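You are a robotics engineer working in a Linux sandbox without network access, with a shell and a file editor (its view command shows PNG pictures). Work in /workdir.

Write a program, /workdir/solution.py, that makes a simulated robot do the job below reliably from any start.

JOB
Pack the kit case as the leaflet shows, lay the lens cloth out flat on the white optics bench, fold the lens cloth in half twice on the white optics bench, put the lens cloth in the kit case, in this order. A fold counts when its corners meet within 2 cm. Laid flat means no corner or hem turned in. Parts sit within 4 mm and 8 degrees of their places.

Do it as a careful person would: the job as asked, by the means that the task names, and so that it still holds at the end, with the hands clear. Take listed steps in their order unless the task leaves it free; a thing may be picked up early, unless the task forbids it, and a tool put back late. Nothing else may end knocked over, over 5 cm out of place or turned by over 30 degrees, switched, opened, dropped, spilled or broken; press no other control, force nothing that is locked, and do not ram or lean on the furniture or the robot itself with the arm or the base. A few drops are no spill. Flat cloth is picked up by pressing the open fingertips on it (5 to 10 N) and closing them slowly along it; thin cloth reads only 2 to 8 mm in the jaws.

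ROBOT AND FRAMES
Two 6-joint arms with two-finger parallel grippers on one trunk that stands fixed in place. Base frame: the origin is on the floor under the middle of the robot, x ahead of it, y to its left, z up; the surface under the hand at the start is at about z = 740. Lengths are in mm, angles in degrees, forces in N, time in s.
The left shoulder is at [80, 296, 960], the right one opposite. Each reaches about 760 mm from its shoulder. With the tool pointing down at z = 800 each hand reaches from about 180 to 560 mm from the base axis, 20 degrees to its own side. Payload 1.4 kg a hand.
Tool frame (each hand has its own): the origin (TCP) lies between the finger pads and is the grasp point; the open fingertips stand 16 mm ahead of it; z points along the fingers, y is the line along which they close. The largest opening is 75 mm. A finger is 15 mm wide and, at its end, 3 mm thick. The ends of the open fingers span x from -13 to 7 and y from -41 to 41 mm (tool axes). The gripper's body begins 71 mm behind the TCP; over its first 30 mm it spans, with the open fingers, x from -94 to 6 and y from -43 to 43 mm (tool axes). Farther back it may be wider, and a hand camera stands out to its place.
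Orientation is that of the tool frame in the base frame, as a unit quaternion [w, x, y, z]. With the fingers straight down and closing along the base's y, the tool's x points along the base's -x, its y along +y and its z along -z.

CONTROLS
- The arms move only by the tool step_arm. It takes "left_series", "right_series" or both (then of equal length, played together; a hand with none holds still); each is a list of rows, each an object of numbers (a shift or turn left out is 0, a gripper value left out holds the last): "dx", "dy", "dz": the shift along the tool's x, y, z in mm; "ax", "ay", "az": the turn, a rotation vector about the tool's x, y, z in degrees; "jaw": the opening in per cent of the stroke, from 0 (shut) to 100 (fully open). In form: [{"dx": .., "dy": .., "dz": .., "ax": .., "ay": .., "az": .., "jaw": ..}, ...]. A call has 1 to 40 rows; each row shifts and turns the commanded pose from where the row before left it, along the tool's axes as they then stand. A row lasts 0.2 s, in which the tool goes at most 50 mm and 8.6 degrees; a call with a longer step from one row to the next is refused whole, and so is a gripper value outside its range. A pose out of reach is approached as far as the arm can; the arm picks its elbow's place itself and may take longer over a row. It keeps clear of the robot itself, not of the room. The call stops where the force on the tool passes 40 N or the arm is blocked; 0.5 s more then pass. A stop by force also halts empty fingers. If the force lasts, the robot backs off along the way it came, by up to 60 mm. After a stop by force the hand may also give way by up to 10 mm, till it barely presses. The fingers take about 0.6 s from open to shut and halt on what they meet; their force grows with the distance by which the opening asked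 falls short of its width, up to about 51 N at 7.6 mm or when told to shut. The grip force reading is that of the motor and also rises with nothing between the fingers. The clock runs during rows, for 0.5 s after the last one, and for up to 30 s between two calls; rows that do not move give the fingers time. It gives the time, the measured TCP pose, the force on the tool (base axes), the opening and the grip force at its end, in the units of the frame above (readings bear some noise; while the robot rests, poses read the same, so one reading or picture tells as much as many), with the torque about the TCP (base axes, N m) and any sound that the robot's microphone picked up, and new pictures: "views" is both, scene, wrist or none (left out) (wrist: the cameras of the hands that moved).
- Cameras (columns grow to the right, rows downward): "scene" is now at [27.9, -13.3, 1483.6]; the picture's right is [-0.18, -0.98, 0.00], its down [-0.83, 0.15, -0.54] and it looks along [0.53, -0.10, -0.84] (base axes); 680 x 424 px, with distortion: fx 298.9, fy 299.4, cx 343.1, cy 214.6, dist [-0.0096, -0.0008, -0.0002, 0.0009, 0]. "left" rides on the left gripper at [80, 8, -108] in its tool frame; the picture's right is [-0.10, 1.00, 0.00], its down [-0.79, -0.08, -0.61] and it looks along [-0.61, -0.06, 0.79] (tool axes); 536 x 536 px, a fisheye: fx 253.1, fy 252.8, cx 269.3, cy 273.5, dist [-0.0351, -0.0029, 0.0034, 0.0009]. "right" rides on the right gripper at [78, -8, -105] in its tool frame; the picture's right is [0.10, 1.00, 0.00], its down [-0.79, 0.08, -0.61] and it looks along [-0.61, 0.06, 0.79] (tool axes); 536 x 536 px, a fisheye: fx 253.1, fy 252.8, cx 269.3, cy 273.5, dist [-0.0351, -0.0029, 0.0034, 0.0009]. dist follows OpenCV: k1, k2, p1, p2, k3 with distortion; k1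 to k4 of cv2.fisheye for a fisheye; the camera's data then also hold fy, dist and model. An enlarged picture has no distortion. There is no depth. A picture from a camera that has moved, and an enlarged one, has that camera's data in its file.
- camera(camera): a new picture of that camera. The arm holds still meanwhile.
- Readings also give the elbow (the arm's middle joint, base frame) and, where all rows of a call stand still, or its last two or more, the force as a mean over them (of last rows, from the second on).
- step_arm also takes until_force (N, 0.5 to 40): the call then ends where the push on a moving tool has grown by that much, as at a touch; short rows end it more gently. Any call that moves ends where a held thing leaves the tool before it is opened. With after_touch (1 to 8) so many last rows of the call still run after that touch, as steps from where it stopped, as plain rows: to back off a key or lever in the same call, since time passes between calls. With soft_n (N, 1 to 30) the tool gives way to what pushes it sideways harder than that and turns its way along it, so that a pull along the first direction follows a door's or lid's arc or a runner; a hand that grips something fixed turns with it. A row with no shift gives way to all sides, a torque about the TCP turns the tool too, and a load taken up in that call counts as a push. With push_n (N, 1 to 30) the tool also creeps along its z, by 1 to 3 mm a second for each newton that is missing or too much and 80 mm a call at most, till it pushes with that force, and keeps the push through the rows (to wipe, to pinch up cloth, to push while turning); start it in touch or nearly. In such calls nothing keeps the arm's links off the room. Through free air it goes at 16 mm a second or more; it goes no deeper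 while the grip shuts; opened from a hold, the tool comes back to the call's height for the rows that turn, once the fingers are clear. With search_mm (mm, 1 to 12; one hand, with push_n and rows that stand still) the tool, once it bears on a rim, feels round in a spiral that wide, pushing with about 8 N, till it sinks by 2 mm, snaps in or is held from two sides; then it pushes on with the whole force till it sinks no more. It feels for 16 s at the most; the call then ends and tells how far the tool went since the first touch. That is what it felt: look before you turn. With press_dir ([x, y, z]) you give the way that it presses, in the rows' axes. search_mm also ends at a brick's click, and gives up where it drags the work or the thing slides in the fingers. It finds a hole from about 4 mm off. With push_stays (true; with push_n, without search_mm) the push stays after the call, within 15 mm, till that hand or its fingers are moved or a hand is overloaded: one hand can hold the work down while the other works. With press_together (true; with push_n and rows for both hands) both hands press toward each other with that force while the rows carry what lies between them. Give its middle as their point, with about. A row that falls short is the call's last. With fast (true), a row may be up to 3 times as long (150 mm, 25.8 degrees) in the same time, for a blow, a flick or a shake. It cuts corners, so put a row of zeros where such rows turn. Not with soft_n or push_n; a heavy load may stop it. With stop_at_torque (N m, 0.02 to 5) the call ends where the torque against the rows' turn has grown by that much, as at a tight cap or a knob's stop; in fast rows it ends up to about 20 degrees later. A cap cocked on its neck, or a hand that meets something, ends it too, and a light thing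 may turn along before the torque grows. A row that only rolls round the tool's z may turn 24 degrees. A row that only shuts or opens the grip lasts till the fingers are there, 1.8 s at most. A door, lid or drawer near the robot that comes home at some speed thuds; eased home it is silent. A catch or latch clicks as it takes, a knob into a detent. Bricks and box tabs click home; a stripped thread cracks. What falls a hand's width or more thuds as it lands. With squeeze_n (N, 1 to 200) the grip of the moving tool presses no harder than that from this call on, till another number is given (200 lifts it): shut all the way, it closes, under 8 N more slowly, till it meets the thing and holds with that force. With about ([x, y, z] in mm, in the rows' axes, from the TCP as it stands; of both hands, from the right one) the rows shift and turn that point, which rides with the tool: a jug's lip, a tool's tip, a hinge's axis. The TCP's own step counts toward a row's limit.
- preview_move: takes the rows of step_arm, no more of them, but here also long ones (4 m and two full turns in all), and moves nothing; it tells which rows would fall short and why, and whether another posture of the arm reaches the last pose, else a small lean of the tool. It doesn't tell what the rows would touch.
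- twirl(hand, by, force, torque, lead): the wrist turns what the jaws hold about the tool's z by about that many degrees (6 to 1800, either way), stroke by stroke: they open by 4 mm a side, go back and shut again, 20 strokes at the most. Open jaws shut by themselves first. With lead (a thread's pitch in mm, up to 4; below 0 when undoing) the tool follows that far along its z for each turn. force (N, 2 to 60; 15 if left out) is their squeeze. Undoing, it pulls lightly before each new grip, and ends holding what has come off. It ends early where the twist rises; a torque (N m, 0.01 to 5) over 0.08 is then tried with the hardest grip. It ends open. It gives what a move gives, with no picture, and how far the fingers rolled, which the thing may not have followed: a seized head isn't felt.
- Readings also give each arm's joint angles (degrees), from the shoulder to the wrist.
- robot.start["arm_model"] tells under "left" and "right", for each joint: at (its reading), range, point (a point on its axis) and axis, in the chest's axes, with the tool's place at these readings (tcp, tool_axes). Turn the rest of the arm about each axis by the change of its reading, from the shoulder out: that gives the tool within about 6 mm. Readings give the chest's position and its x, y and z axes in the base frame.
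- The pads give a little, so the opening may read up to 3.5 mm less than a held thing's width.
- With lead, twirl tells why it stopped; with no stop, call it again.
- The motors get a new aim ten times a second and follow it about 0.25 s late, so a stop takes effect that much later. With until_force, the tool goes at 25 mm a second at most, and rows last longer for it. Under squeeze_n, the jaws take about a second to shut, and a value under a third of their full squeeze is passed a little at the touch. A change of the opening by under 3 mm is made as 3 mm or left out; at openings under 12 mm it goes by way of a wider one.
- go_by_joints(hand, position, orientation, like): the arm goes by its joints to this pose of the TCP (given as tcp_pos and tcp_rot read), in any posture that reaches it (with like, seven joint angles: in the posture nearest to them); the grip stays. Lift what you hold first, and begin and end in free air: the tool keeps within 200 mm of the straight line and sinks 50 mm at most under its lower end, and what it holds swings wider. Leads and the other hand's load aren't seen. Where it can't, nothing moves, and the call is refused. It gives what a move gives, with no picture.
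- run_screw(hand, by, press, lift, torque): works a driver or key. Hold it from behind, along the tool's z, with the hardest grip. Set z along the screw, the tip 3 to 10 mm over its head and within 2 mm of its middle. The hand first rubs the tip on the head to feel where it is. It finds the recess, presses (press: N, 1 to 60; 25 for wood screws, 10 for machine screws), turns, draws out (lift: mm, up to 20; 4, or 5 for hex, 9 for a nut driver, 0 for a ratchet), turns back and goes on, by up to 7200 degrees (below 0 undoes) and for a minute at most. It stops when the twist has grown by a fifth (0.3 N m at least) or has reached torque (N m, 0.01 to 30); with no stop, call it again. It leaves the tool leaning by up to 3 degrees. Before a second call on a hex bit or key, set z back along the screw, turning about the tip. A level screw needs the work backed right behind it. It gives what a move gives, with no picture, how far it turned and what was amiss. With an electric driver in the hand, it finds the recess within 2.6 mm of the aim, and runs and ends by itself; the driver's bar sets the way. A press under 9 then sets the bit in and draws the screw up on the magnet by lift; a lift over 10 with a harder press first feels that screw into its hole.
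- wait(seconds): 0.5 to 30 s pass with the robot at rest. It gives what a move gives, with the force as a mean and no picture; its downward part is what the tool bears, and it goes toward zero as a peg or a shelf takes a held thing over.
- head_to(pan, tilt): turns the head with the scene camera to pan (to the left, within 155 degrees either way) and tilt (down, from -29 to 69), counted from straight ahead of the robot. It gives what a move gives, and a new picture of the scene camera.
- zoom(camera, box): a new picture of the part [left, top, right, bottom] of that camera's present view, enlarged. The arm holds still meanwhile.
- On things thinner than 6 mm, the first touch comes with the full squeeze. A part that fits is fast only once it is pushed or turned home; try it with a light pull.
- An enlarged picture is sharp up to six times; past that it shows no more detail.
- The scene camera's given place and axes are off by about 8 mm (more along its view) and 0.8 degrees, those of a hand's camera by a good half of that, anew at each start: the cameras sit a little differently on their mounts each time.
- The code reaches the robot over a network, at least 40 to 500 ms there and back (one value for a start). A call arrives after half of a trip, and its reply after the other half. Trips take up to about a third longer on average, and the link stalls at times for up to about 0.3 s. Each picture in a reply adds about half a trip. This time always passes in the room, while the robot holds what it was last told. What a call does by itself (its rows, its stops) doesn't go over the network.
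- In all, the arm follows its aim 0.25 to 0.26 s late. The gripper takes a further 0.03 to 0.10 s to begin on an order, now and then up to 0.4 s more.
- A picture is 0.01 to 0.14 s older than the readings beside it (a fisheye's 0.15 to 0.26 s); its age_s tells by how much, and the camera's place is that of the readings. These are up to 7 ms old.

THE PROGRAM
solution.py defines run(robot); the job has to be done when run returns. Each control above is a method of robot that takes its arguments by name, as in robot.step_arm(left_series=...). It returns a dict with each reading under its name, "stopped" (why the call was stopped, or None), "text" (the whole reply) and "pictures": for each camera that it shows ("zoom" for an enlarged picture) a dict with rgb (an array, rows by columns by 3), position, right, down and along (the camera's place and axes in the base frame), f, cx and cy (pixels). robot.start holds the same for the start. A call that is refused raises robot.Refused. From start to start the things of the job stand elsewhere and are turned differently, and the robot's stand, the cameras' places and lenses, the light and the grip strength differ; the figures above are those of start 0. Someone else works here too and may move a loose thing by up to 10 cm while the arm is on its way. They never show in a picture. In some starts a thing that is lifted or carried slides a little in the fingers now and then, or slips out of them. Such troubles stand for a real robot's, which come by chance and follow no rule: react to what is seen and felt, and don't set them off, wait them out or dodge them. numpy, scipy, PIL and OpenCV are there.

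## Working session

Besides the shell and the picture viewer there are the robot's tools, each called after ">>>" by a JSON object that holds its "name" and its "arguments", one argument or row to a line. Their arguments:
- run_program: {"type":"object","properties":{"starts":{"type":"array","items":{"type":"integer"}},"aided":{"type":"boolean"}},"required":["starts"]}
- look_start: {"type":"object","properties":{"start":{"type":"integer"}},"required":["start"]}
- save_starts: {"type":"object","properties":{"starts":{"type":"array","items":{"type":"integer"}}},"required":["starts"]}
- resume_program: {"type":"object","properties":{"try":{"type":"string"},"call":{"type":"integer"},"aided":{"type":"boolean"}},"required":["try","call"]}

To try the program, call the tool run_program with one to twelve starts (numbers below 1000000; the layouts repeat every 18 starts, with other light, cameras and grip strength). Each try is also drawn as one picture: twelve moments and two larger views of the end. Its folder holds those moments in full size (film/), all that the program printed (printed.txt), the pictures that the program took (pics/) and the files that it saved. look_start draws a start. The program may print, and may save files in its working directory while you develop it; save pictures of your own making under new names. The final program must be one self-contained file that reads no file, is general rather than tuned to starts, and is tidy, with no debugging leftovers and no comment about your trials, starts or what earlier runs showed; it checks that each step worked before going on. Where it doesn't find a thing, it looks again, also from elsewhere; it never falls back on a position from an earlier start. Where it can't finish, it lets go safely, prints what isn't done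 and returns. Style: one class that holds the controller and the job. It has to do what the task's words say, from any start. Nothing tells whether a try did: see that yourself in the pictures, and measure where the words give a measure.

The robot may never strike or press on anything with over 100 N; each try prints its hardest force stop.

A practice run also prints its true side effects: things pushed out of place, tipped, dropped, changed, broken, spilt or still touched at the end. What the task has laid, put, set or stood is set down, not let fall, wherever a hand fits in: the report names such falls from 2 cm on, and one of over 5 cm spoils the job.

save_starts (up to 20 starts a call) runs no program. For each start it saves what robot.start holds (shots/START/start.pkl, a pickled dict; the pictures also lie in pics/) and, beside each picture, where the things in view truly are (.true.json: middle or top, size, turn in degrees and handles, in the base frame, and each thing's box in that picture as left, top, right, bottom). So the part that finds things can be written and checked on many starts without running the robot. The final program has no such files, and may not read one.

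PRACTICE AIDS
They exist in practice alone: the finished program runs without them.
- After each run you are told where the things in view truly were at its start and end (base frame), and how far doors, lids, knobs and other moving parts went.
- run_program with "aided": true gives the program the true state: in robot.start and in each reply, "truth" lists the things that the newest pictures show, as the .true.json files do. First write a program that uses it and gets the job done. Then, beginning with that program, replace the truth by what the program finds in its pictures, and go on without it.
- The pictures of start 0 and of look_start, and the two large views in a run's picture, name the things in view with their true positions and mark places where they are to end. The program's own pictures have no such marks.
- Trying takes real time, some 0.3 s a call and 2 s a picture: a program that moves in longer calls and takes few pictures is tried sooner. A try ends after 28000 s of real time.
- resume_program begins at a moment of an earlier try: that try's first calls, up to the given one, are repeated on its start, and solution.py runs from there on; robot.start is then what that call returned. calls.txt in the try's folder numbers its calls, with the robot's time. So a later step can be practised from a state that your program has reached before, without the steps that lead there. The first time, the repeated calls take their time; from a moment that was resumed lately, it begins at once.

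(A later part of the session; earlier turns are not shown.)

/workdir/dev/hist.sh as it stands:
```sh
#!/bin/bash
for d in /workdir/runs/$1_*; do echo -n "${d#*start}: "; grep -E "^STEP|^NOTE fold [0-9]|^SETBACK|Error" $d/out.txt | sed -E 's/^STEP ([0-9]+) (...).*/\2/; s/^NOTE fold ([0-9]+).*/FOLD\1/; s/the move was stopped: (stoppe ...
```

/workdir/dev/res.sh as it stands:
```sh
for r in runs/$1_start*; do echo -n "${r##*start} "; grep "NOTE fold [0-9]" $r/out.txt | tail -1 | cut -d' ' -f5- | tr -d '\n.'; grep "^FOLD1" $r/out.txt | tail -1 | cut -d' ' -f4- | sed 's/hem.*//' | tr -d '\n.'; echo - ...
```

```bash
cd /workdir && cat src/50_see_cloth.py src/60_cloth.py src/70_spread.py
```

```text
    # ------------------------------------------------------------------ seeing the cloth

    def hem(self, view):
        """The cloth's outline as points 2 mm apart, anticlockwise, and which of them border on something bright."""
        mask = cv2.morphologyEx(coloured(view, "cloth").astype(np.uint8), cv2.MORPH_CLOSE, disc(2))
        rims = [rim[:, 0] for rim in cv2.findContours(mask, cv2.RETR_EXTERNAL, cv2.CHAIN_APPROX_NONE)[0]]
        bench = (self.front_edge - 30, -750, 0), (900, 750, 1000)
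        rims = [rim for rim in rims if len(rim) > 60 and outside_box(self.on_level(view, rim.mean(0)), *bench) < 0]
        if not rims:
            raise Setback("the cloth is not in sight")
        pixels = ndimage.gaussian_filter1d(max(rims, key=cv2.contourArea).astype(float), 0.8, 0, mode="wrap")
        points = self.on_level(view, pixels, BENCH + 2)
        run = np.cumsum(length(points - np.roll(points, 1, 0)))
        points = np.transpose([np.interp(np.arange(0, run[-1], 2.0), run, axis, period=run[-1]) for axis in points.T])
        outward = np.cross(unit(np.roll(points, -2, 0) - np.roll(points, 2, 0)), UP)
        beside = self.project(view, points + 4 * outward)
        return points, in_picture(view, beside) & ~sample(coloured(view, "lens"), beside, 0)

    def corners(self, view):
        """The pointed places of the cloth's outline: tip, heading outward, and how unlike a true corner each is."""
        points, free = self.hem(view)
        ahead, behind = ([np.roll(points, side * step, 0) for step in (3, 8, 13, 30)] for side in (-1, 1))
        first, second = unit(ahead[2] - ahead[0]), unit(behind[2] - behind[0])
        angle = np.degrees(np.arctan2(np.cross(first, second)[:, 2], (first * second).sum(1))) % 360
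        jut = np.cross(points - behind[0], unit(ahead[0] - behind[0]))[:, 2]
        jut += np.cross(points - behind[1], unit(ahead[1] - behind[1]))[:, 2]
        found = []
        for i in np.flatnonzero((jut == ndimage.maximum_filter1d(jut, 11, mode="wrap")) & (jut > 7) & free):
            bent = sum(abs(np.cross(way[i], spot[i] - side[0][i])[2])
                       for way, side in ((first, ahead), (second, behind)) for spot in (points, side[1]))
            apex = crossing(ahead[2][i], ahead[3][i] - ahead[2][i], behind[2][i], behind[3][i] - behind[2][i])
            tip, reach = (apex, 3) if length(apex - points[i]) < 12 else (points[i], 2)
            out = heading(unit(tip - ahead[reach][i]) + unit(tip - behind[reach][i]))
            found.append(Corner(tip, out, abs(angle[i] - 88) / 15 + bent / 3))
        return found

    def sight(self, view, corners, radius):
        """These corners as a new picture shows them; those that it does not show stay as they are."""
        seen = self.corners(view)
        def mismatch(old, new):
            return length(new.tip - old.tip) / radius + abs(wrap(new.out - old.out)) / 45 + new.flaw / 6
        return [min(seen + [old], key=lambda new: 1.7 if new is old else mismatch(old, new)) for old in corners]

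    def look_at_cloth(self, hands=tuple(SIDE)):
        """An enlarged picture of the whole cloth, taken with these hands out of the way."""
        self.park(hands)
        for aside in (80, 400, -300):
            self.face([450, aside, BENCH])
            try:
                points = self.hem(self.scene)[0]
            except Setback:
                continue
            return self.close_up((points[:, None] + box((-30, 30), (-30, 30), (0,))).reshape(-1, 3))
        raise Setback("the cloth is not in sight")

    def sheet(self, view):
        """The four-sided figure that fits the cloth's outline. A corner's flaw is how far the cloth falls short of it."""
        points = self.hem(view)[0]
        outs = wrap(cv2.minAreaRect(points[:, :2].astype(np.float32))[2], 90) + np.array([45, 135, -135, -45])
        ends = [np.argmax(points @ toward(out)) for out in outs]
        sides = [np.array_split(stretch(points, first, last), 8) for first, last in zip(ends, np.roll(ends, -1))]
        tips = [crossing(*line_through(np.concatenate(sides[i - 1][4:7])), *line_through(np.concatenate(sides[i][1:4])))
                for i in range(4)]
        return Sheet(*(Corner(tip, out, length(points - tip).min()) for tip, out in zip(tips, outs)))

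    @staticmethod
    def axis(sheet):
        """The heading from a sheet's near side to its far side, to judge by all four sides."""
        far_left, near_left, near_right, far_right = (corner.tip for corner in sheet)
        ahead, left = far_left + far_right - near_left - near_right, far_left + near_left - far_right - near_right
        return heading(ahead + np.cross(left, UP))

    @staticmethod
    def shear(sheet):
        """How far to the left of the far side a sheet's near side lies."""
        far_left, near_left, near_right, far_right = (corner.tip for corner in sheet)
        return (near_left + near_right - far_left - far_right) @ unit(far_left + near_left - far_right - near_right) / 2

    def measure(self, view, sheet):
        """The lengths of a sheet's left, near, right and far side, and how far the hem strays from them."""
        points = self.hem(view)[0]
        tips = np.array([corner.tip for corner in sheet])
        sides = np.roll(tips, -1, 0) - tips
        inside = np.cross(unit(sides), points[:, None] - tips)[..., 2].min(1)
        return length(sides), np.abs(inside[length(points[:, None] - tips).min(1) > 40]).max(initial=0)

    def is_spread(self, view, sheet):
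        """Whether the outline is that of the whole cloth, with no hem turned in."""
        sides, stray = self.measure(view, sheet)
        return np.abs(sides - CLOTH - 3).max() < 11 and stray < 9

    def with_curls(self, view, sheet):
        """The sheet with the heights of its far corners counted as flaws; a hand looks at them from low down."""
        points, ahead = self.hem(view)[0], self.axis(sheet)
        far_hem = stretch(points, *(np.argmax(points @ toward(corner.out)) for corner in (sheet.far_right, sheet.far_left)))
        post = at_height((sheet.near_left.tip + sheet.near_right.tip) / 2 + 110 * toward(ahead), BENCH + 100)
        low_view = self.view(self.travel({"left": [self.tilted("left", post, ahead, 30)]}, jaw=0, views="wrist"), "left")
        levels = np.arange(-25, 40, 0.5)
        cloth = sample(coloured(low_view, "cloth"), self.project(low_view, far_hem[:, None] + levels[:, None] * UP), 0)
        self.park(["left"], jaw=40)
        skyline = np.c_[2 * np.arange(len(cloth)), np.where(cloth, levels, -25).max(1), np.zeros(len(cloth))]
        foot, along = line_through(skyline[15:-15])
        heights = 1.3 * np.cross(along * np.sign(along[0]), skyline - foot)[:, 2]
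        curls = heights[-8:].max(), 0, 0, 0.6 * heights[:8].max()  # The far left corner is to end on top of the others.
        return Sheet(*(corner._replace(flaw=max(corner.flaw, min(curl, 14))) for corner, curl in zip(sheet, curls)))

    def is_folded(self, view, sheet, allowance):
        """Whether the outline is that of a quarter of the cloth, with its four loose corners together."""
        if self.spine is None:
            return False
        (sides, stray), points = self.measure(view, sheet), self.hem(view)[0]
        self.spine += wrap(self.axis(sheet) + 45 - self.spine, 90)
        self.loose_end = self.spine + 180
        first, last = (points[np.argmin(points @ toward(self.spine + aside))] for aside in (-25, 25))
        size = np.sqrt(area(points))
        return max(length(first - last) - 18, 2 * abs(size - 149) - 10, np.abs(sides - 152).max() - 14, stray - 10) < allowance

    def near_hems(self, view):
        """Pairs of a left and a right corner with a straight edge between them that faces the robot, the best first."""
        points, options = self.hem(view)[0], []
        for left, right in itertools.permutations(self.corners(view), 2):
            edge = right.tip - left.tip
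            between = stretch(points, *(np.argmin(length(points - corner.tip)) for corner in (left, right)))
            bent, skew = np.abs(np.cross(unit(edge), between - left.tip)[:, 2]).max(), abs(wrap(heading(edge) + 90))
            if 190 < length(edge) < CLOTH + 30 and skew < 50 and bent < 30:
                options.append((left.flaw + right.flaw + abs(length(edge) - CLOTH) / 8 + bent / 4 + skew / 15, left, right))
        return [option[1:] for option in sorted(options, key=lambda option: option[0])]

    # ------------------------------------------------------------------ handling cloth

    def tip(self, hand):
        return apply(self.pose(hand), TIP)

    def yaw(self, hand):
        return wrap(heading(self.pose(hand)[:3, 1]) - 90)

    def holds_cloth(self, hand):
        return 0.25 < self.opening(hand) < 15 and self.reply[hand + "_grip_force"] > 2

    def upright(self, hand, point, yaw, roll=0, span=0, least_tilt=0):
        """A pose with the fingertips side by side at a point, tilted no more than is needed, or None."""
        body, other = np.r_[self.hand_points(hand, span), TIP + grid([0], np.linspace(-span, span, 9) / 2, 0)[0]], OTHER[hand]
        neighbour = apply(self.pose(other), np.r_[self.hand_points(other, 0)[::5], [-WRIST_TO_TCP]])
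        for tilt in np.arange(least_tilt, 38, 3):
            axes = tool_axes(yaw, tilt, roll)
            pose = frame(point - axes @ TIP + 6 * abs(axes[2, 0]) * UP, axes)
            if self.first_in_reach(hand, [pose], 5) is not None:
                points = apply(pose, body)
                room = min(self.clearance(points), outside_box(apply(self.command_for(hand, pose), body), *BOARD).min() - 10)
                wrists = length(apply(pose, -WRIST_TO_TCP) - neighbour[-1])
                if room > 4 and wrists > 175 and length(points[::5, None] - neighbour).min() > 45 - 1.2 * least_tilt:
                    return pose
        return None

    def pinch_pose(self, hand, grasp):
        """The pose in which a hand begins to shut: the inner finger rests on the cloth, the outer on the bench."""
        spot, out, yaw, span, least_tilt, roll = grasp
        middle = self.ground(spot) + UP + span / 2 * toward(out)
        return self.upright(hand, middle, yaw, roll * np.sign(wrap(yaw - out)), span, least_tilt)

    def choose_pinch(self, hand, spot, out, swings, yaws=(90, -90), span=48, least_tilt=0, roll=3.5):
        """The most upright pinch at a spot, turned by one of the swings from the heading out, or None."""
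        options = []
        for swing, yaw in itertools.product(swings, yaws):
            room = (spot[0] - self.front_edge - 6) / max(-toward(out + swing)[0], 0.01)
            grasp = Pinch(spot, out + swing, out + swing + yaw, np.clip(room, 28, span), least_tilt, roll)
            pose = self.pinch_pose(hand, grasp)
            if pose is not None:
                twist = abs(np.degrees(joints(hand, pose)[5]))
                options.append((max(np.degrees(np.arccos(-pose[2, 2])), 12) + 0.3 * abs(swing) + 0.03 * twist, grasp))
        return min(options, key=lambda option: option[0])[1] if options else None

    def hover(self, grasps, **options):
        """Brings open hands over the places of their pinches, and gives the poses in which these begin."""
        poses = {hand: grasp and self.pinch_pose(hand, grasp) for hand, grasp in grasps.items()}
        if any(pose is None for pose in poses.values()):
            raise Setback("a hand cannot get at the cloth")
        far = max(length((pose[:3, 3] - self.place(hand))[:2]) for hand, pose in poses.items()) > 40
        ways = {hand: [shifted(pose, lift * UP) for lift in (100, 55)[not far:]] for hand, pose in poses.items()}
        self.travel(ways, jaw=min(grasp.span for grasp in grasps.values()), **options)
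        return poses

    def gather(self, grasps, poses, span):
        """Presses the open fingertips down and closes them slowly, going on where a call is cut short."""
        force = 7.5
        for _ in range(4):
            openings = np.r_[np.arange(min(span, *map(self.opening, poses)), 2, -3.9), np.zeros(6)]
            loads = force * np.minimum(np.arange(len(openings))[::-1] / 3, 1)
            ways = {hand: [shifted(poses[hand], -0.4 * (grasp.roll > 0) * (span - opening) * toward(grasp.out)) for opening in openings]
                    for hand, grasp in grasps.items()}
            if self.press({hand: way[0] for hand, way in ways.items()}, TIP, [force])["stopped"]:
                raise Setback("a hand was stopped on its way down to the cloth")
            steps = {hand: [self.loaded(hand, pose, TIP, load) for pose, load in zip(way, loads)]
                     for hand, way in ways.items()}
            if not self.play(steps, openings, squeeze_n=200)["stopped"] or all(map(self.holds_cloth, poses)):
                return

    def pinch(self, grasps, farther):
        """Hands pinch up the cloth; one that got nothing reaches farther in."""
        for _ in range(3):
            span = min(grasp.span if grasp else 0 for grasp in grasps.values())
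            poses = self.hover({hand: grasp and grasp._replace(span=span) for hand, grasp in grasps.items()})
            self.travel({hand: [shifted(pose, 24 * UP)] for hand, pose in poses.items()})
            self.move({hand: [pose] for hand, pose in poses.items()}, pace=10, relative=True)
            self.gather(grasps, poses, span)
            grasps = {hand: grasp._replace(spot=grasp.spot - farther * toward(grasp.out))
                      for hand, grasp in grasps.items() if not self.holds_cloth(hand)}
            if not grasps:
                return
            self.rise(grasps, BENCH + 50, pace=8, jaw=20)
        raise Setback("the fingers did not get hold of the cloth")

    def pinch_by_sight(self, corners, plan):
        """Each hand looks at its corners from close by; plan(hand, corners) gives the pinch."""
        self.hover({hand: plan(hand, own) for hand, own in corners.items()}, views="wrist")
        seen = {hand: self.sight(self.view(self.reply, hand), own, 18) for hand, own in corners.items()}
        if all(new is old for hand in corners for new, old in zip(seen[hand], corners[hand])):
            raise Setback("the cloth is not where it was")
        self.pinch({hand: plan(hand, own) for hand, own in seen.items()}, 8)

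    @staticmethod
    def tilt_apart(apart):
        """The least tilt that keeps two hands clear of each other, if they face each other this far apart."""
        return np.clip((272 - apart) / 4.8, 0, 36)

    def tilted(self, hand, point, yaw, least_tilt=6):
        """A pose with the fingertips at a point, tilted or leant as the reach needs."""
        way = point - SHOULDER * [1, SIDE[hand], 1]
        aside = np.clip(yaw - heading(way), -102, 102)
        tilts = np.arange(least_tilt, np.clip(90 - abs(aside), least_tilt + 1, 38) if length(way) > 450 else 38, 3)
        poses = [frame(point, tool_axes(heading(way) + aside, tilt)) @ frame(-TIP) for tilt in tilts]
        pose = self.first_in_reach(hand, poses, 5)
        return self.leaning(hand, poses[-1 if length(way) > 450 else 0], 5) if pose is None else pose

    def lead(self, ways, pace=30, least_tilt=6, **options):
        """Leads fingertips that hold cloth through lists of points, each with a yaw."""
        paths = {hand: [self.tilted(hand, point, yaw, least_tilt) for point, yaw in way] for hand, way in ways.items()}
        self.travel(paths, pace=pace, **options)
        if not all(map(self.holds_cloth, ways)):
            raise Setback("the cloth slipped out of the fingers")

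    def lift(self, hands, by):
        self.travel({hand: [shifted(self.pose(hand), by * UP)] for hand in hands}, pace=18)

    def land(self, poses, jaw):
        """Brings fingertips down on the cloth from above."""
        self.travel({hand: [shifted(pose, lift * UP) for lift in (100, 25)] for hand, pose in poses.items()}, jaw=jaw)
        self.move({hand: [pose] for hand, pose in poses.items()}, pace=8, relative=True)

    def snagged(self, hand):
        """Whether the last picture of a hand's camera shows cloth at the fingertips."""
        view, ahead = self.view(self.reply, hand), TIP + box((0,), range(-24, 25, 4), (4, 8, 12))
        return sample(coloured(view, "cloth"), self.project(view, apply(self.pose(hand), ahead)), 0).mean() > 0.08

    def let_go(self, hands):
        """Hands open, rise and turn away from the cloth; if it stays caught on a finger, it is shaken off."""
        self.grip(hands, 8, 16, 24, 36)
        self.lift(hands, 70)
        poses = {hand: self.tilted(hand, np.array([440, self.tip(hand)[1] + 30 * SIDE[hand], BENCH + 180]), 40 * SIDE[hand])
                 for hand in hands}
        self.travel({hand: [pose] for hand, pose in poses.items()}, views="wrist")
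        for jolt in ([0, 0, -60], [50, 0, -40], [0, 0, -90], [-50, 0, -40]):
            ways = {hand: [shifted(pose, jolt), pose] * 3 for hand, pose in poses.items()}
            if any(map(self.snagged, hands)):
                self.travel(ways, pace=100, fast=True, views="wrist")

    # ------------------------------------------------------------------ spreading the cloth

    def case_side(self):
        return apply(self.pose("case"), SHAPES["case"][0])[:, 1].max()

    def work_place(self, room):
        """Where the middle of the spread cloth's near hem belongs, with room from the leaflet and the case."""
        y = max(self.case_side() + CLOTH / 2 + room, 20)
        foot = apply(self.leaflet, grid([0], np.arange(-210, 211, 10), 0)[0])
        back = foot[np.abs(foot[:, 1] - y) < CLOTH / 2 + 20, 0].min(initial=800)
        return np.array([min(max(self.front_edge + 32, 282), max(back - CLOTH - 12, self.front_edge + 12)), y, BENCH])

    def take_any(self, hands, corners, top_layer=False):
        """One of these hands pinches the first of these corners that it can get at. Gives that hand, or None."""
        for corner, order in itertools.product(corners, range(len(hands))):
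            hand = sorted(hands, key=lambda hand: -SIDE[hand] * (corner.tip[1] + 60))[order]
            if top_layer:
                grasp = self.choose_pinch(hand, corner.tip - 80 * toward(corner.out), corner.out, (45, -45), span=40, roll=0)
            else:
                grasp = self.choose_pinch(hand, corner.tip - 30 * toward(corner.out), corner.out, (0, 25, -25, 50, -50, 80, -80))
            if grasp:
                self.pinch({hand: grasp}, 14)
                return hand
        return None

    def trail(self, hand, yaw):
        """Lets the cloth hang from a hand, then draws it out on the bench toward that hand's side."""
        side, x, tip = SIDE[hand], max(self.front_edge + 125, 390), self.tip(hand)
        start = max(self.case_side() + 80, -200) if hand == "left" else 330
        way = [np.array([x, start + side * run, BENCH + z]) for run, z in ((70, 425), (0, 415), (120, 295), (290, 125), (420, 60))]
        self.lift([hand], 50)
        self.lead({hand: [(point, yaw) for point in [at_height((tip + way[0]) / 2, BENCH + 300)] + way[:2]]}, pace=36, rest=2)
        self.lead({hand: [(point, yaw) for point in way[2:]]})
        self.loose_end = -90 * side

    def put_down(self, hand):
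        self.lead({hand: [(at_height(self.tip(hand) + [0, 15 * SIDE[hand], 0], BENCH + 35), self.yaw(hand))]})
        self.let_go([hand])

    def take_one_tip(self, view, top_layer):
        """A hand pinches the tip that is most likely a loose corner. Gives that hand."""
        points = self.hem(view)[0]
        middle, doubt = points.mean(0), np.clip(8 * (self.rounds - 3), 0, 40)
        def promise(corner):
            jut = corner.tip - middle
            return 0.6 * length(jut) + 0.8 * jut @ toward(self.loose_end) - 5 * corner.flaw + self.random.normal(0, doubt)
        blunt = [Corner(point, heading(point - middle), 0) for point in points[::20]]
        holder = self.take_any(SIDE, sorted(self.corners(view), key=promise)[::-1] + sorted(blunt, key=promise)[::-1], top_layer)
        if holder is None:
            raise Setback("no hand can get at the cloth")
        return holder

    def take_two_tips(self, view):
        """One hand trails the cloth by a tip, so that it lies like a kite; the other takes a side tip of the kite.

        If the cloth is doubled, and now and then if it does not open, the first hand takes the top layer alone.
        """
        top_layer, self.rounds, self.spine = self.rounds % 3 == 0, self.rounds + 1, None
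        holder = self.take_one_tip(view, top_layer)
        for yaw, farthest in ((0, 320), (-60, 345), (30, 420)):
            self.trail(holder, yaw * SIDE[holder])
            view, held = self.look_at_cloth([OTHER[holder]]), self.tip(holder)
            if length(self.hem(view)[0] - held).max() < 250:
                self.rounds += 0 if top_layer else -self.rounds % 3
                break
            tips = [corner for corner in self.corners(view) if 150 + 10 * corner.flaw < length(corner.tip - held) < farthest]
            tips.sort(key=lambda corner: corner.flaw + abs(length(corner.tip - held) - 250) / 20)
            if self.take_any([OTHER[holder]], tips):
                return True
        self.put_down(holder)
        return False

    def take_near_hem(self, view):
        """Both hands pinch the best near hem that they can get at, as long as laying the cloth out by it opens it."""
        openness = area(self.hem(view)[0]) / CLOTH ** 2
        if len(self.openness) > 5 or openness < min(max(self.openness, default=0.43) + 0.04, 0.85):
            return False
        self.openness.append(openness)
        for left, right in self.near_hems(view):
            across, width = heading(left.tip - right.tip), length(left.tip - right.tip)
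            inset = np.clip((width - 190) / 2, 13, 33)  # A pinch on the very corner leaves it curled.
            def plan(hand, corners):
                spot = corners[0].tip - inset * SIDE[hand] * toward(across) + 23 * toward(across - 90)
                return self.choose_pinch(hand, spot, across + 90, (0, 12, -12, 24, -24, 36, -36, 50, -50),
                                         (90 * SIDE[hand],), least_tilt=self.tilt_apart(width - 2 * inset))
            if plan("left", [left]) and plan("right", [right]):
                self.pinch_by_sight({"left": [left], "right": [right]}, plan)
                return True
        return False

    def lay(self, place):
        """Hangs the cloth taut between the hands and lays it out, away from the robot.

        Drawn up over the bench's edge, its lower hem cannot tuck under. It keeps sharp bends,
        so it is let go while it still slants down from the fingers.
        """
        (near, y, _), edge = place, self.front_edge
        inward = {hand: toward(self.yaw(hand)) @ (self.tip(OTHER[hand]) - self.tip(hand)) > 0 for hand in SIDE}
        def apart():
            return length(self.tip("left") - self.tip("right"))
        def both(pace, *way, rest=0):
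            self.lead({hand: [(np.array([x, y + side * width / 2, BENCH + z]), -side * yaw * inward[hand]) for x, z, yaw in way]
                       for hand, side in SIDE.items()}, pace, max(self.tilt_apart(width), 6), rest=rest)
        width = max(apart() - 8, 215)
        self.lift(SIDE, 50)
        both(30, (near + 70, 170, 70), (near + 50, 315, 80))
        while apart() > width - 10 and width < 400:
            width += 22
            both(12, (near + 50, 315, 80), rest=1)
        width = apart() + 5
        y = min(y, 275 - width / 2)  # The left hand cannot come close in front of its shoulder.
        both(22, (max(edge - 35, 190), 305, 80), (max(edge - 35, 190), 215, 80))
        both(18, (edge + 150, 150, 80), (near + 255, 42, 70))
        self.let_go(SIDE)
        self.lays, self.loose_end = self.lays + 1, 180

    def uncurl(self, sheet):
        """Shut fingertips press just inside of a curled corner; the inner one stays while the outer one strokes it flat."""
        for hand, corner in zip(("left", "left", "right", "right"), sheet):
            span = np.clip(2 * corner.flaw + 22, 44, 70)
            spot = corner.tip - (span - 7) * toward(corner.out)
            grasp = corner.flaw > CURL and self.choose_pinch(hand, spot, corner.out, (0, 12, -12, 24, -24), span=span, roll=-2.5)
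            if grasp:
                pose, openings = self.pinch_pose(hand, grasp), np.r_[np.arange(4, span, 5), span, span]
                way = [shifted(pose, (opening - grasp.span) / 2 * toward(grasp.out)) for opening in openings]
                self.land({hand: way[0]}, 0)
                self.press({hand: way[0]}, TIP, [5])
                self.play({hand: [self.loaded(hand, pose, TIP, 5) for pose in way]}, openings)
                self.lift([hand], 70)
                self.park([hand])

    def spread(self, view):
        if self.take_near_hem(view):
            return self.lay(self.work_place(45))
        self.openness = []
        if self.take_two_tips(view):
            self.lay(self.work_place(105))  # Held by any two tips, the cloth may come to lie askew.
```

```bash
cd /workdir && cat src/80_fold.py src/90_run.py src/20_motion.py
```

```text
    # ------------------------------------------------------------------ folding and stowing the cloth

    def slant(self, sheet):
        """Shut fingertips draw one diagonal out, so that the near hem lies a little to the right of the far one.

        That makes up for the outer layer's longer way round the second fold.
        """
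        ends, pull = (sheet.far_left, sheet.near_right), 17 + 0.3 * self.shear(sheet)
        if self.shear(sheet) < SLANT:
            ends, pull = (sheet.near_left, sheet.far_right), 10
        along, ways = unit(ends[0].tip - ends[1].tip), {}
        for (hand, side), end in zip(SIDE.items(), ends):
            options = ([self.upright(hand, end.tip - side * back * along, side * yaw) for back in (40 + pull, 40, 40)]
                       for yaw in (0, -30, 30, -60, 60, -90, 90))
            ways[hand] = next((way for way in options if all(pose is not None for pose in way)), None)
            if ways[hand] is None:
                return
        self.land({hand: way[0] for hand, way in ways.items()}, 0)
        self.follow({hand: [self.loaded(hand, pose, TIP, force) for pose, force in zip(way, (5, 5, 0))]
                     for hand, way in ways.items()}, 5)
        self.lift(SIDE, 70)

    def fold(self, sheet):
        """Both hands lift the cloth by its middle line, so that its halves hang side by side, and lay these down as one."""
        ahead, inset, span = self.axis(sheet), 14, 46
        self.rounds, self.openness, self.spine = 0, [], None
        ends = {"left": sheet.far_left.tip + sheet.near_left.tip, "right": sheet.far_right.tip + sheet.near_right.tip}
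        spots = {hand: ends[hand] / 2 - side * inset * toward(ahead + 90) for hand, side in SIDE.items()}
        self.pinch({hand: Pinch(spots[hand] + span / 2 * toward(ahead), ahead + 180, ahead - 90 * side, span, 0, 0)
                    for hand, side in SIDE.items()}, 0)
        x, y, edge = (self.tip("left") + self.tip("right"))[0] / 2, min(self.front_edge - 110, 140), self.front_edge
        width = length(self.tip("left") - self.tip("right")) + 14
        def both(pace, *way):
            self.lead({hand: [(np.array([x, y + side * width / 2, BENCH + z]), -90 * side) for x, z in way]
                       for hand, side in SIDE.items()}, pace, rest=1)
        self.lift(SIDE, 60)
        both(18, (x, 120), (x - 40, 175))
        low = 95 if edge > 238 else 128  # Close to the trunk, the grippers have to stay above its board.
        both(22, (edge - 30, 175), (edge - 30, low))
        both(16, (edge + 40, low - 10), (edge + 120, low / 2), (edge + 165, 12))
        self.turn_over()

    def turn_over(self):
        """The left hand leads its end of the crease round to the other end, so that its half rolls over like a page.

        The page's loose corner trails behind the hand. How far it overhangs the hem below tells how far it has to go.
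        """
        start, end = self.tip("left"), self.tip("right")
        pivot, half = at_height((start + end) / 2 + [10, -7, 0], BENCH), length(start - end) / 2
        def swing(*way):
            self.lead({"left": [(pivot + (half + out) * toward(angle) + z * UP, angle - 185) for angle, out, z in way]},
                      pace=14, rest=1)
        def outermost(width):
            points = self.hem(self.close_up(pivot + box((-230, 0), (-200, 60), (0,))))[0]
            points = points[points[:, 0] < points[:, 0].min() + 80]
            return points[points[:, 1] < points[:, 1].min() + width].min(0)
        self.let_go(["right"])
        self.park(["right"])
        self.face(pivot)
        swing(*[(angle, 0, 45) for angle in (101, 117, 133)], *[(angle, 2, 25) for angle in (149, 165, 181, 197)])
        swing((213, 1, 40), (228, -2, 55))
        lower, angle = outermost(25), 246
        for look in range(4):
            swing((angle, -3, 67))
            near, right, _ = lower - outermost(75)
            behind = np.clip(near - max(right, 0), 0, 30)
            if look > 1 and (behind < 4 or look == 3):
                break
            angle += (3 + 0.27 * behind) * (1 if look else 0.55)
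        swing((angle + 2, 0, 45), (angle + 4.5, 4, 25))
        self.let_go(["left"])
        self.spine = 45

    def slide(self, middle, goal, by):
        """The left hand presses its open fingers on the folded cloth, turns it, and moves its middle to the goal.

        It moves only while its fingers are abreast: any other drag tips the hand, so that one of them lifts off.
        """
        by, abreast = np.clip(by / 0.96, -156, 156), wrap(heading(goal - middle) + 25, 180) - 25
        halfway = np.clip(-25, abreast - abs(by) / 2, abreast + abs(by) / 2)
        way = [self.tilted("left", at_height(point, BENCH + 4), yaw)
               for point, yaws in ((middle, (halfway - by / 2, abreast)), (goal, (abreast, halfway + by / 2)))
               for yaw in np.linspace(*yaws, int(np.ptp(yaws) / 7) + 2)]
        self.land({"left": way[0]}, 72)
        self.press({"left": way[0]}, TIP, [7])
        self.follow({"left": [self.loaded("left", pose, TIP, 7) for pose in way]}, 12, rest=1)
        self.spine += 0.8 * by
        self.press({"left": self.pose("left")}, TIP, [4, 0])
        self.lift(["left"], 70)

    def stow(self, corner, tray):
        """Draws the folded cloth by its closed corner over the tray's wall; if it hung free, its layers would part."""
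        def plan(hand, corners):
            return self.choose_pinch(hand, corners[0].tip - 28 * toward(corner.out), corner.out, (0, 12, -12), (90,))
        self.pinch_by_sight({"right": [corner]}, plan)
        start = apply(inverse(tray), self.tip("right"))
        ahead = heading(tray[:3, 0]) + wrap(self.yaw("right") - corner.out - 90)
        way = [((12, 240, 22), 0), ((12, 185, 40), 0), ((12, 150, 75), 0), ((12, 80, 85), -8), ((10, 40, 75), -20),
               ((-2, 0, 58), -35), ((-17, -38, 42), -47), ((-35, -70, 18), -50)]
        self.lift(["right"], 12)
        self.lead({"right": [(apply(tray, point), ahead + yaw) for point, yaw in way if point[1] < max(start[1] - 10, -30)]}, pace=18)
        self.let_go(["right"])

    def bring_in(self, sheet):
        """Stows the folded cloth, or first slides it beside the tray, with its closed corner toward it."""
        self.look_for()
        tray, middle = self.pose("case") @ frame(TRAY), np.mean([corner.tip for corner in sheet], 0)
        goal, by = np.array([tray[0, 3] + 12, max(self.case_side() + 170, 0), BENCH]), wrap(-90 - self.spine)
        if middle[1] > self.case_side() + 70 and (abs(by) > 15 or (np.abs(goal - middle)[:2] > (35, 55)).any()):
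            self.slide(middle, goal, by)
        else:
            self.stow(min(sheet, key=lambda corner: corner.tip[1]), tray)

    def next_step(self, view):
        """The step that the cloth's state calls for, or None if it lies folded in the tray; and what the step works on."""
        points, sheet = self.hem(view)[0], self.sheet(view)
        def just_did(step, times=1):
            return self.steps[-times:] == [step] * times
        if just_did("bring_in") and self.over_tray(points, 20) and abs(np.sqrt(area(points)) - 150) < 8:
            return None, None
        allowance = self.steps.count("fold") - 1 + 7 * just_did("bring_in")
        if self.is_folded(view, sheet, allowance) and not just_did("bring_in", 7):
            return "bring_in", sheet
        if not self.is_spread(view, sheet) or just_did("fold", 2):
            return "spread", view
        sheet = sheet if just_did("slant") else self.with_curls(view, sheet)
        flaw = max(corner.flaw for corner in sheet)
        if flaw > CURL and just_did("spread"):
            return "uncurl", sheet
        if flaw > min(CURL + 1.5 + 0.6 * len(self.openness) + 0.4 * self.lays + 3 * just_did("slant"), 15):
            return "spread", view
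        return "fold" if abs(self.shear(sheet) - SLANT) < 5 or just_did("slant", 2) else "slant", sheet

    def put_cloth_away(self):
        """Looks at the cloth after every step, so that a step which failed is made good."""
        while len(self.steps) < 60:
            step, work = self.next_step(self.look_at_cloth())
            if step is None:
                return
            self.steps.append(step)
            getattr(self, step)(work)
        raise Setback("the cloth does not stay in shape")

    def drop_off(self, hands):
        """Lays cloth that these hands hold down well inside of the bench, with one hand alone."""
        keeper = min(hands, key=lambda hand: -SIDE[hand])
        if self.tip(keeper)[0] < self.front_edge + 60 and len(hands) == 2:
            self.lead({hand: [(self.tip(hand) + [90, 0, 40], self.yaw(hand))] for hand in hands})
        self.grip([OTHER[keeper]], 20, 40)
        self.park([OTHER[keeper]])
        self.trail(keeper, 0)
        self.put_down(keeper)

    # ------------------------------------------------------------------ the job

    def put_back(self, hand, name):
        """Sets a held part down on the bench, also one that has sagged in the fingers."""
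        self.girth = min(self.girth, self.opening(hand) + 1.5)
        self.rise([hand], BENCH + 100, pace=8)
        self.succeeds(functools.partial(self.inspect_hold, hand, name))
        self.set_down(hand, name, self.taken_from if lying(self.taken_from) else frame(self.free_spot(hand, name)))

    def free_hands(self):
        """Sets down what the hands hold and lifts them clear. The part at work has to be found anew."""
        name = self.at_work
        for _ in range(3):
            hand = self.things.get(name, [None])[0]
            if hand in SIDE and self.opening(hand) > self.girth - 9:
                self.succeeds(functools.partial(self.put_back, hand, name))
        self.things.pop(name, None)
        holders = [hand for hand in SIDE if name is None and self.holds_cloth(hand)]
        if holders:
            self.drop_off(holders)
        for hand in SIDE:
            if self.place(hand)[2] < BENCH + 120:
                self.grip([hand], 52, 52)
                self.rise([hand], BENCH + 130, pace=15)

    def succeeds(self, *steps):
        try:
            for step in steps:
                step()
        except (Setback, self.robot.Refused) as setback:
            print("Setback:", setback)
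            return False
        return True

    def do_job(self):
        steps = [("finding the things", self.survey)]
        steps += [("packing the " + name, functools.partial(self.pack, name)) for name in PARTS]
        steps += [("spreading, folding and stowing the cloth", self.put_cloth_away)]
        while steps and any(self.succeeds(self.free_hands, steps[0][1]) for _ in range(12)):
            self.at_work = None
            print("Done:", steps.pop(0)[0])
        if steps:
            any(self.succeeds(self.free_hands, functools.partial(self.park, SIDE)) for _ in range(3))
            print("Not done:", "; ".join(title for title, _ in steps))


def run(robot):
    KitPacker(robot).do_job()

    # ------------------------------------------------------------------ motion

    def command_for(self, hand, target):
        """The pose to ask of an arm so that its tool truly gets to the target."""
        pose = target
        for _ in range(4):
            posture = joints(hand, pose)
            pose = chain(hand, posture)[0] @ inverse(self.true_pose(hand, posture, self.mean)) @ target
        return pose

    def leeway(self, hand, target):
        return slack(hand, self.command_for(hand, target))

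    def first_in_reach(self, hand, poses, margin):
        return next((pose for pose in poses if slack(hand, pose) > -19 and self.leeway(hand, pose) > margin), None)

    def leaning(self, hand, pose, margin=0):
        """The pose, leant about the fingertips as far as the reach or the trunk makes needful."""
        tip = apply(pose, TIP)
        hinges = toward(heading(tip - SHOULDER * [1, SIDE[hand], 1]) - 90), toward(90)
        leant = (frame(tip, turn(lean * hinge) @ pose[:3, :3]) @ frame(-TIP) for lean in range(0, 91, 3) for hinge in hinges)
        reached = self.first_in_reach(hand, leant, margin)
        return pose if reached is None else reached

    def clearance(self, points, ignore=()):
        """The least distance from these points to the leaflet and to the things on the bench."""
        sheet = self.leaflet @ frame(axes=turn([0, np.degrees(np.arcsin(LEAFLET_SLOPE[0])), 0]))
        gaps = [outside_box(apply(inverse(sheet), points), (-4, -216, -100), (200, 216, 304))]
        for name in set(self.things) - set(ignore):
            local = apply(inverse(self.pose(name)), points)
            if name == "case":
                hollow = np.minimum(outside_box(local - TRAY, (-103, -103, -200), (103, 103, 900)),
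                                    outside_box(local, (76, -104, FOAM), (144, 104, 900)))
                gaps.append(np.maximum(outside_box(local, *SHAPES[name][0][[0, -1]]), -hollow))
            else:
                gaps.append(outside_box(np.c_[length(local[:, :2]), local[:, 2]], (-19, -9), (19, HEIGHT[name])))
        return np.min(gaps)

    def over_tray(self, points, margin=0):
        return np.abs(apply(inverse(self.pose("case")), points) - TRAY)[..., :2].max() < 107 + margin

    def floor_under(self, points):
        """How high over the bench that lies which is under these points: the bench, the tray's floor or the foam."""
        local = apply(inverse(self.pose("case")), points)[..., :2]
        in_case = outside_box(local, *SHAPES["case"][0][[0, -1], :2]) < 0
        return in_case * np.where(local[..., 0] > 72, FOAM, TRAY[2])

    def ground(self, points):
        return points * [1, 1, 0] + (BENCH + self.floor_under(points))[..., None] * UP

    def hand_points(self, hand, opening):
        """Points all over a hand, in its tool frame."""
        fingers = [(FINGER_END + [0, opening / 2, 0]) * [1, side, 1] for side in (1, -1)]
        return np.concatenate([filled(piece) for piece in fingers + self.hand_bulk(hand, opening)])

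    def move(self, paths, pace=40, relative=False, **options):
        """Leads hands through lists of true poses.

        With relative, each arm keeps its present lag behind its command, so that small steps come true.
        """
        ways = {}
        for hand, path in paths.items():
            lag, twist = gap(self.read_pose(hand), self.aim[hand]) if relative else np.zeros((2, 3))
            commands = [self.command_for(hand, self.leaning(hand, pose)) for pose in path]
            ways[hand] = [frame(c[:3, 3] + lag, turn(twist) @ c[:3, :3]) for c in commands]
        return self.follow(ways, pace, **options)

    def follow(self, commands, pace, jaw=None, rest=0, **options):
        """Goes through lists of commanded poses; pace is the longest row, jaw the opening in mm."""
        ways = {hand: [self.aim[hand], *way] for hand, way in commands.items()}
        rest += 3 * ("views" in options)  # A picture is older than its readings, so the arm has to settle first.
        legs = np.array([[length(np.array(gap(a, b))) for a, b in zip(way, way[1:])] for way in ways.values()])
        counts = np.ceil((legs / [pace, 8]).max((0, 2)) + 1e-6).astype(int)
        steps = {hand: [blend(a, b, (i + 1) / n) for a, b, n in zip(way, way[1:], counts) for i in range(n)]
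                 + way[-1:] * rest for hand, way in ways.items()}
        for first in range(0, counts.sum() + rest, 40):
            batch = {hand: poses[first:first + 40] for hand, poses in steps.items()}
            reply = self.play(batch, [] if jaw is None else [jaw], **options)
            if reply["stopped"]:
                break
        return reply

    def play(self, steps, openings, **options):
        """Sends one call's rows and keeps track of the commanded poses."""
        series = {}
        for hand, poses in steps.items():
            poses.insert(0, self.aim[hand])
            changes = [inverse(a) @ b for a, b in zip(poses, poses[1:])]
            rows = [np.r_[change[:3, 3], turn_vector(change[:3, :3])].round(4).tolist() for change in changes]
            series[hand + "_series"] = [dict(zip(("dx", "dy", "dz", "ax", "ay", "az"), row)) for row in rows]
            for row, opening in zip(series[hand + "_series"], openings):
                row["jaw"] = float(opening / 0.75)
        reply = self.call("step_arm", **series, **options)
        if any("out of reach" in key for key in reply):
            reply["stopped"] = reply["stopped"] or "out of reach"
        for hand, poses in steps.items():
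            self.aim[hand] = poses[-1]
            if reply["stopped"]:
                self.aim[hand], self.traces[hand] = self.read_pose(hand), np.zeros((2, 0, 3))
        return reply

    def realign(self, hand):
        """After a stop the commanded pose is not known well; it is fitted to the poses read in free air since."""
        marks = 50 * np.r_[np.eye(3), -np.eye(3)]
        aimed, read = (np.r_[earlier[-90:], apply(pose, marks)]
                       for earlier, pose in zip(self.traces[hand], (self.aim[hand], self.read_pose(hand))))
        left, _, right = np.linalg.svd((read - read.mean(0)).T @ (aimed - aimed.mean(0)))
        fix = frame(read.mean(0), left @ right) @ frame(-aimed.mean(0))
        self.aim[hand], self.traces[hand] = fix @ self.aim[hand], (apply(fix, aimed), read)

    def go(self, hand, *poses, **options):
        return self.move({hand: poses}, **options)

    def travel(self, paths, **options):
        """A move that ends in free air, where the readings tell what the arms have been commanded."""
        reply = self.move(paths, **options)
        if reply["stopped"]:
            raise Setback("the move was stopped: " + reply["stopped"])
        for hand in set(paths) & set(self.traces):
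            self.realign(hand)
        return reply

    def loaded(self, hand, pose, point, force):
        """The command under which the soft arm stays in a pose while a point of its tool presses down with a force."""
        command = self.command_for(hand, pose)
        posture = joints(hand, command)
        _, pivots, axes = chain(hand, posture)
        return chain(hand, posture - force * np.cross(axes, apply(command, point) - pivots)[:, 2] / STIFFNESS)[0]

    def press(self, poses, point, forces, **options):
        """Hands press straight down with one force after the other; point is where, in the tool frame."""
        steps = {hand: [self.loaded(hand, pose, point, force) for force in forces] for hand, pose in poses.items()}
        return self.follow(steps, 10, **options)

    def grip(self, hands, *openings, **options):
        rows = [{"jaw": opening / 0.75} for opening in openings]
        return self.call("step_arm", **{hand + "_series": rows for hand in hands}, **options)

    def rise(self, hands, height, **options):
        """Lifts hands straight up, to this height of the TCP at the least."""
        return self.travel({hand: [shifted(self.pose(hand), UP * max(0, height - self.place(hand)[2]))]
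                            for hand in hands}, **options)

    def park(self, hands, **options):
        """Takes hands out of the scene camera's sight."""
        spots = {hand: frame([250, 520 * SIDE[hand], 980], tool_axes(30 * SIDE[hand])) for hand in hands}
        paths = {hand: [shifted(self.pose(hand), UP * max(0, 870 - self.place(hand)[2])), spot]
                 for hand, spot in spots.items() if length(spot[:3, 3] - self.place(hand)) > 50}
        if paths:
            self.travel(paths, pace=48, **options)
```

```bash
cd /workdir; dev/hist.sh 162; bash dev/res.sh 162; grep -H -E "CURLS|SNAG|SETBACK" runs/162_*/out.txt | sed 's/runs.162_start//; s/.out.txt//' | cut -c1-140
```

```text
155: [the dust cap is not where it was] spr unc sla FOLD193 sli sto 
156: spr spr [(right hand): the arm was blocked; the comman] spr unc sla sla FOLD189 sli sto 
157: spr unc sla sla FOLD157 sli sto 
158: spr spr spr spr spr unc sla spr unc sla FOLD302 spr spr unc sla FOLD396     if len(s.log) > n: raise SystemError('enough') SystemError: enough 
159: [the dust cap is not where it was] spr unc spr unc sla sla FOLD199 sli sto 
160: spr spr spr unc spr unc sla FOLD247 spr spr spr unc FOLD352 sli sto 
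161: spr spr unc spr unc FOLD180 sli sto 
162: [the dust cap is not where it was] spr [the fingers did not get hold of the cloth] spr spr unc spr sla sla FOLD254 sli spr spr unc FOLD354 sli sto 
163: spr unc sla FOLD158 sli sto 
164: spr spr unc sla sla FOLD175 sli sto 
165: spr spr spr unc sla FOLD203 sli sto 
166: spr spr unc spr spr unc sla FOLD230 sli sto 
155 [ 1 1 2 16]L [-6 -8 -1] R [-4 -8 1] # x -1 5 -3 y 0 2 -8 z 4 3 1 max 13 # x 6 9 0 y 8 0 -5 z 4 4 2 max 14
156 [13 2 7 1]L [-3 -5 4] R [-2 -4 6] # x -11 -5 -4 y 0 -11 -3 z 12 4 2 max 16 # x -3 2 -1 y -4 -13 -3 z 13 3 2 max 14
157 [1 1 1 1]L [-2 -7 2] R [-1 -7 0] # x 1 6 0 y 0 2 -7 z 7 3 0 max 11 # x 7 11 5 y 0 -4 -3 z 6 3 7 max 13
158 [5 7 1 6]L [-2 0 7] R [14 8 1] # # x -26 -26 -9 y 139 37 -113 z 26 3 -8 max 255
159 [1 1 5 7]L [ 2 -2 2] R [ 1 -1 7] # x 0 8 2 y 6 -4 -1 z 10 13 0 max 16 # x 4 13 2 y 13 -1 0 z 9 13 4 max 18
160 [1 4 1 4]L [-2 -9 2] R [-1 -7 0] # x 1 9 1 y -4 0 -7 z 4 3 0 max 11 # x 4 11 4 y 0 -1 -2 z 8 4 8 max 11
161 [ 2 1 1 13]L [-1 -5 1] R [ 2 -6 1] # x 0 9 2 y 6 6 -5 z 9 5 1 max 14 # x 4 11 5 y 10 1 -2 z -4 -2 4 max 15
162 [ 1 18 1 14]L [ 4 -12 15] R [ 0 -7 2] # x 1 8 0 y 3 5 -7 z 4 3 1 max 15 # x -2 6 0 y 6 2 -5 z 3 3 1 max 12
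163 [4 2 1 1]L [-3 -6 3] R [-3 -5 4] # x -1 4 -2 y 5 6 -6 z 4 1 4 max 14 # x -2 3 0 y 5 2 -4 z 5 2 3 max 9
164 [1 9 1 2]L [-2 -3 8] R [ 1 -2 1] # x -1 7 1 y 3 -13 -1 z 6 0 1 max 19 # x 6 11 1 y -1 -10 1 z 7 1 2 max 15
165 [1 8 1 1]L [ 1 -7 8] R [2 1 2] # x 1 6 3 y 4 -3 -3 z 7 1 0 max 10 # x 1 4 1 y 1 -3 -1 z 7 1 1 max 8
166 [15 1 2 5]L [ 0 -3 4] R [ 0 -1 5] # x 2 7 0 y 3 -9 -1 z 15 6 4 max 16 # x 5 9 0 y 4 -9 -1 z 18 6 4 max 19
155:SETBACK Setback: the dust cap is not where it was
155:CURLS 170 [10  1  1 32] [ 0  0  1 25] spr 1
155:CURLS 186 [5 1 1 6] [ 0  0  1 15] unc 1
156:SETBACK Setback: the move was stopped: stopped in row 2 (right hand): the arm was blocked; the commanded pose is now the measured one
156:CURLS 165 [6 3 5 9] [12  1  6  0] spr 2
156:CURLS 175 [8 4 5 8] [12  1  6  0] unc 2
157:CURLS 133 [9 3 1 5] [0 0 0 0] spr 1
157:CURLS 143 [8 2 1 5] [0 0 0 0] unc 1
158:CURLS 243 [13  2  2  3] [14  0  0  7] spr 5
158:CURLS 253 [5 2 2 3] [8 0 0 7] unc 5
158:CURLS 279 [1 7 1 8] [ 9  0  1 21] spr 6
158:CURLS 295 [3 6 1 6] [ 8  3  1 18] unc 6
158:CURLS 379 [14  4  2  2] [0 6 0 4] spr 8
158:CURLS 389 [4 4 2 2] [5 6 0 4] unc 8
159:SETBACK Setback: the dust cap is not where it was
159:CURLS 139 [ 8  1  3 13] [12  0  0  5] spr 1
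159:CURLS 155 [11  1  4  7] [10  0  0  8] unc 1
159:CURLS 175 [ 2  4 14  3] [ 0  0 10  6] spr 2
159:CURLS 185 [2 4 5 3] [0 0 4 6] unc 2
160:CURLS 190 [ 9  4 13  3] [15  0  8  0] spr 3
160:CURLS 224 [ 9  2  1 10] [11  0  4 16] spr 4
160:CURLS 240 [7 2 1 6] [11  0  5  5] unc 4
160:CURLS 342 [7 3 1 2] [0 3 1 3] spr 7
160:CURLS 352 [4 3 1 2] [0 3 0 3] unc 7
161:CURLS 140 [18  0  2  4] [26  0  0  0] spr 2
161:CURLS 150 [12  0  2  4] [15  0  0  0] unc 2
161:CURLS 170 [3 2 3 8] [ 1  0  0 17] spr 3
161:CURLS 180 [3 2 2 6] [ 1  0  0 12] unc 3
162:SETBACK Setback: the dust cap is not where it was
162:SETBACK Setback: the fingers did not get hold of the cloth
162:CURLS 210 [14  6  1  3] [15  0  0  8] spr 2
162:CURLS 220 [10  6  1  3] [9 0 0 8] unc 2
162:CURLS 240 [4 2 3 1] [4 1 0 1] spr 3
162:CURLS 344 [ 5 21  0  5] [ 0 18  0 13] spr 5
162:CURLS 354 [4 8 1 5] [ 0 17  0 13] unc 5
163:CURLS 141 [5 2 0 8] [3 1 0 0] spr 1
163:CURLS 151 [5 2 0 6] [3 1 0 0] unc 1
164:CURLS 145 [2 7 3 8] [ 0 12  0  0] spr 2
164:CURLS 161 [2 5 2 6] [0 7 0 1] unc 2
165:CURLS 186 [ 1 12  5  3] [ 0 11  0  1] spr 3
165:CURLS 196 [2 8 5 3] [0 7 0 1] unc 3
166:CURLS 159 [14  2  2  5] [19  0  0  4] spr 2
166:CURLS 169 [11  2  2  4] [12  0  0  4] unc 2
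166:CURLS 213 [14  2  2  2] [19  0  1  4] spr 4
166:CURLS 223 [10  2  2  2] [13  0  1  4] unc 4
```

```bash
cd /workdir && for s in 158 160 162; do echo == $s; grep -E "^(FOLD|NOTE fold|STEP|SETBACK)" runs/162_start$s/out.txt | cut -c1-130 | grep -v "NOTE folds" | sed -n '1,40p' | grep -E "FOLD|fold"; done; for s in 155 156 157 159 160 161 162 163 164 165 166; do n=$(grep -E "^NOTE fold [0-9]" runs/162_start$s/out.txt | tail -1 | awk '{print $3}'); echo -n "$s: "; awk -v n=$n '$1=="CLOTH" && $2<=n' runs/162_start$s/out.txt | tail -1 | cut -c1-140; done
```

```text
== 158
NOTE fold 302 z [ 9.  4.  1. 19.]
FOLD1 311 inner-outer L [ 0. -4.  7.] R [-18. -21.   3.] hem-edge 60
FOLD 332  270 -51 | x -38 -29 -11 | y -5 -5 -22 | z 8 7 0 | pair 9 max 39
FOLD 342  408 92 | x -26 -26 -9 | y 139 37 -113 | z 26 3 -8 | pair 104 max 255
NOTE fold 396 z [5. 7. 1. 6.]
FOLD1 405 inner-outer L [-2.  0.  7.] R [14.  8.  1.] hem-edge 40
== 160
NOTE fold 247 z [11. -1.  5.  7.]
FOLD1 256 inner-outer L [-17. -16.   0.] R [ -3. -14.   0.] hem-edge 52
FOLD 277  370 -11 | x -34 -33 7 | y 8 16 -17 | z -2 -7 -4 | pair 9 max 52
FOLD 287  405 138 | x -14 -37 66 | y 191 54 -24 | z 27 -4 -4 | pair 143 max 232
NOTE fold 352 z [1. 4. 1. 4.]
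FOLD1 361 inner-outer L [-2. -9.  2.] R [-1. -7.  0.] hem-edge 48
FOLD 382  348 0 | x 1 9 1 | y -4 0 -7 | z 4 3 0 | pair 9 max 11
FOLD 393  476 149 | x 1 8 0 | y -2 1 -7 | z 4 4 1 | pair 8 max 11
FOLD 409  480 -149 | x 4 11 4 | y 0 -1 -2 | z 8 4 8 | pair 8 max 11
== 162
NOTE fold 254 z [5. 3. 1. 2.]
FOLD1 265 inner-outer L [-1. -4.  2.] R [-2.  2.  1.] hem-edge 32
FOLD 286  302 -6 | x -12 -7 -2 | y 17 19 1 | z 15 10 1 | pair 7 max 26
FOLD 297  423 192 | x -11 -6 -1 | y 17 18 1 | z 16 10 1 | pair 8 max 26
NOTE fold 354 z [ 1. 18.  1. 14.]
FOLD1 365 inner-outer L [  4. -12.  15.] R [ 0. -7.  2.] hem-edge 30
FOLD 386  291 -5 | x 1 8 0 | y 3 5 -7 | z 4 3 1 | pair 7 max 15
FOLD 397  430 192 | x -1 6 -1 | y 2 4 -7 | z 4 3 1 | pair 7 max 13
FOLD 413  488 -147 | x -2 6 0 | y 6 2 -5 | z 3 3 1 | pair 9 max 12
155: CLOTH 193 open 0.99 sides [295 292 285 294] z [ 2  1  1 16] seen [291 293 295 290] 4 [5 1 1 1] x 265..601
156: CLOTH 189 open 0.99 sides [289 289 289 291] z [ 2 13  1  7] seen [300 294 295 294] 5 [2 3 7 6] x 313..631
157: CLOTH 157 open 0.98 sides [295 288 290 294] z [1 1 1 1] seen [292 296 296 293] 5 [6 3 2 4] x 253..549
159: CLOTH 199 open 0.98 sides [294 291 293 289] z [7 5 1 1] seen [291 296 296 294] 4 [4 3 7 1] x 268..570
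160: CLOTH 350 open 0.98 sides [289 287 284 295] z [1 4 1 4] seen [288 291 291 288] 4 [4 3 1 2] x 294..597
161: CLOTH 178 open 0.99 sides [291 284 293 296] z [ 1 13  2  1] seen [296 295 292 286] 5 [3 2 2 1] x 284..587
162: CLOTH 352 open 0.97 sides [286 285 293 284] z [ 1 18  1 14] seen [292 286 293 288] 3 [4 8 1 5] x 285..599
163: CLOTH 158 open 0.97 sides [290 287 292 293] z [1 1 4 2] seen [294 293 293 295] 5 [6 2 2 6] x 333..637
164: CLOTH 175 open 0.98 sides [291 295 290 295] z [2 1 9 1] seen [295 295 298 294] 5 [5 3 5 4] x 279..588
165: CLOTH 203 open 0.98 sides [290 288 290 292] z [1 1 8 1] seen [291 294 297 292] 4 [3 7 7 1] x 291..607
166: CLOTH 230 open 0.97 sides [289 289 291 291] z [ 5  2  1 15] seen [294 292 292 295] 3 [3 1 4 1] x 276..581
```

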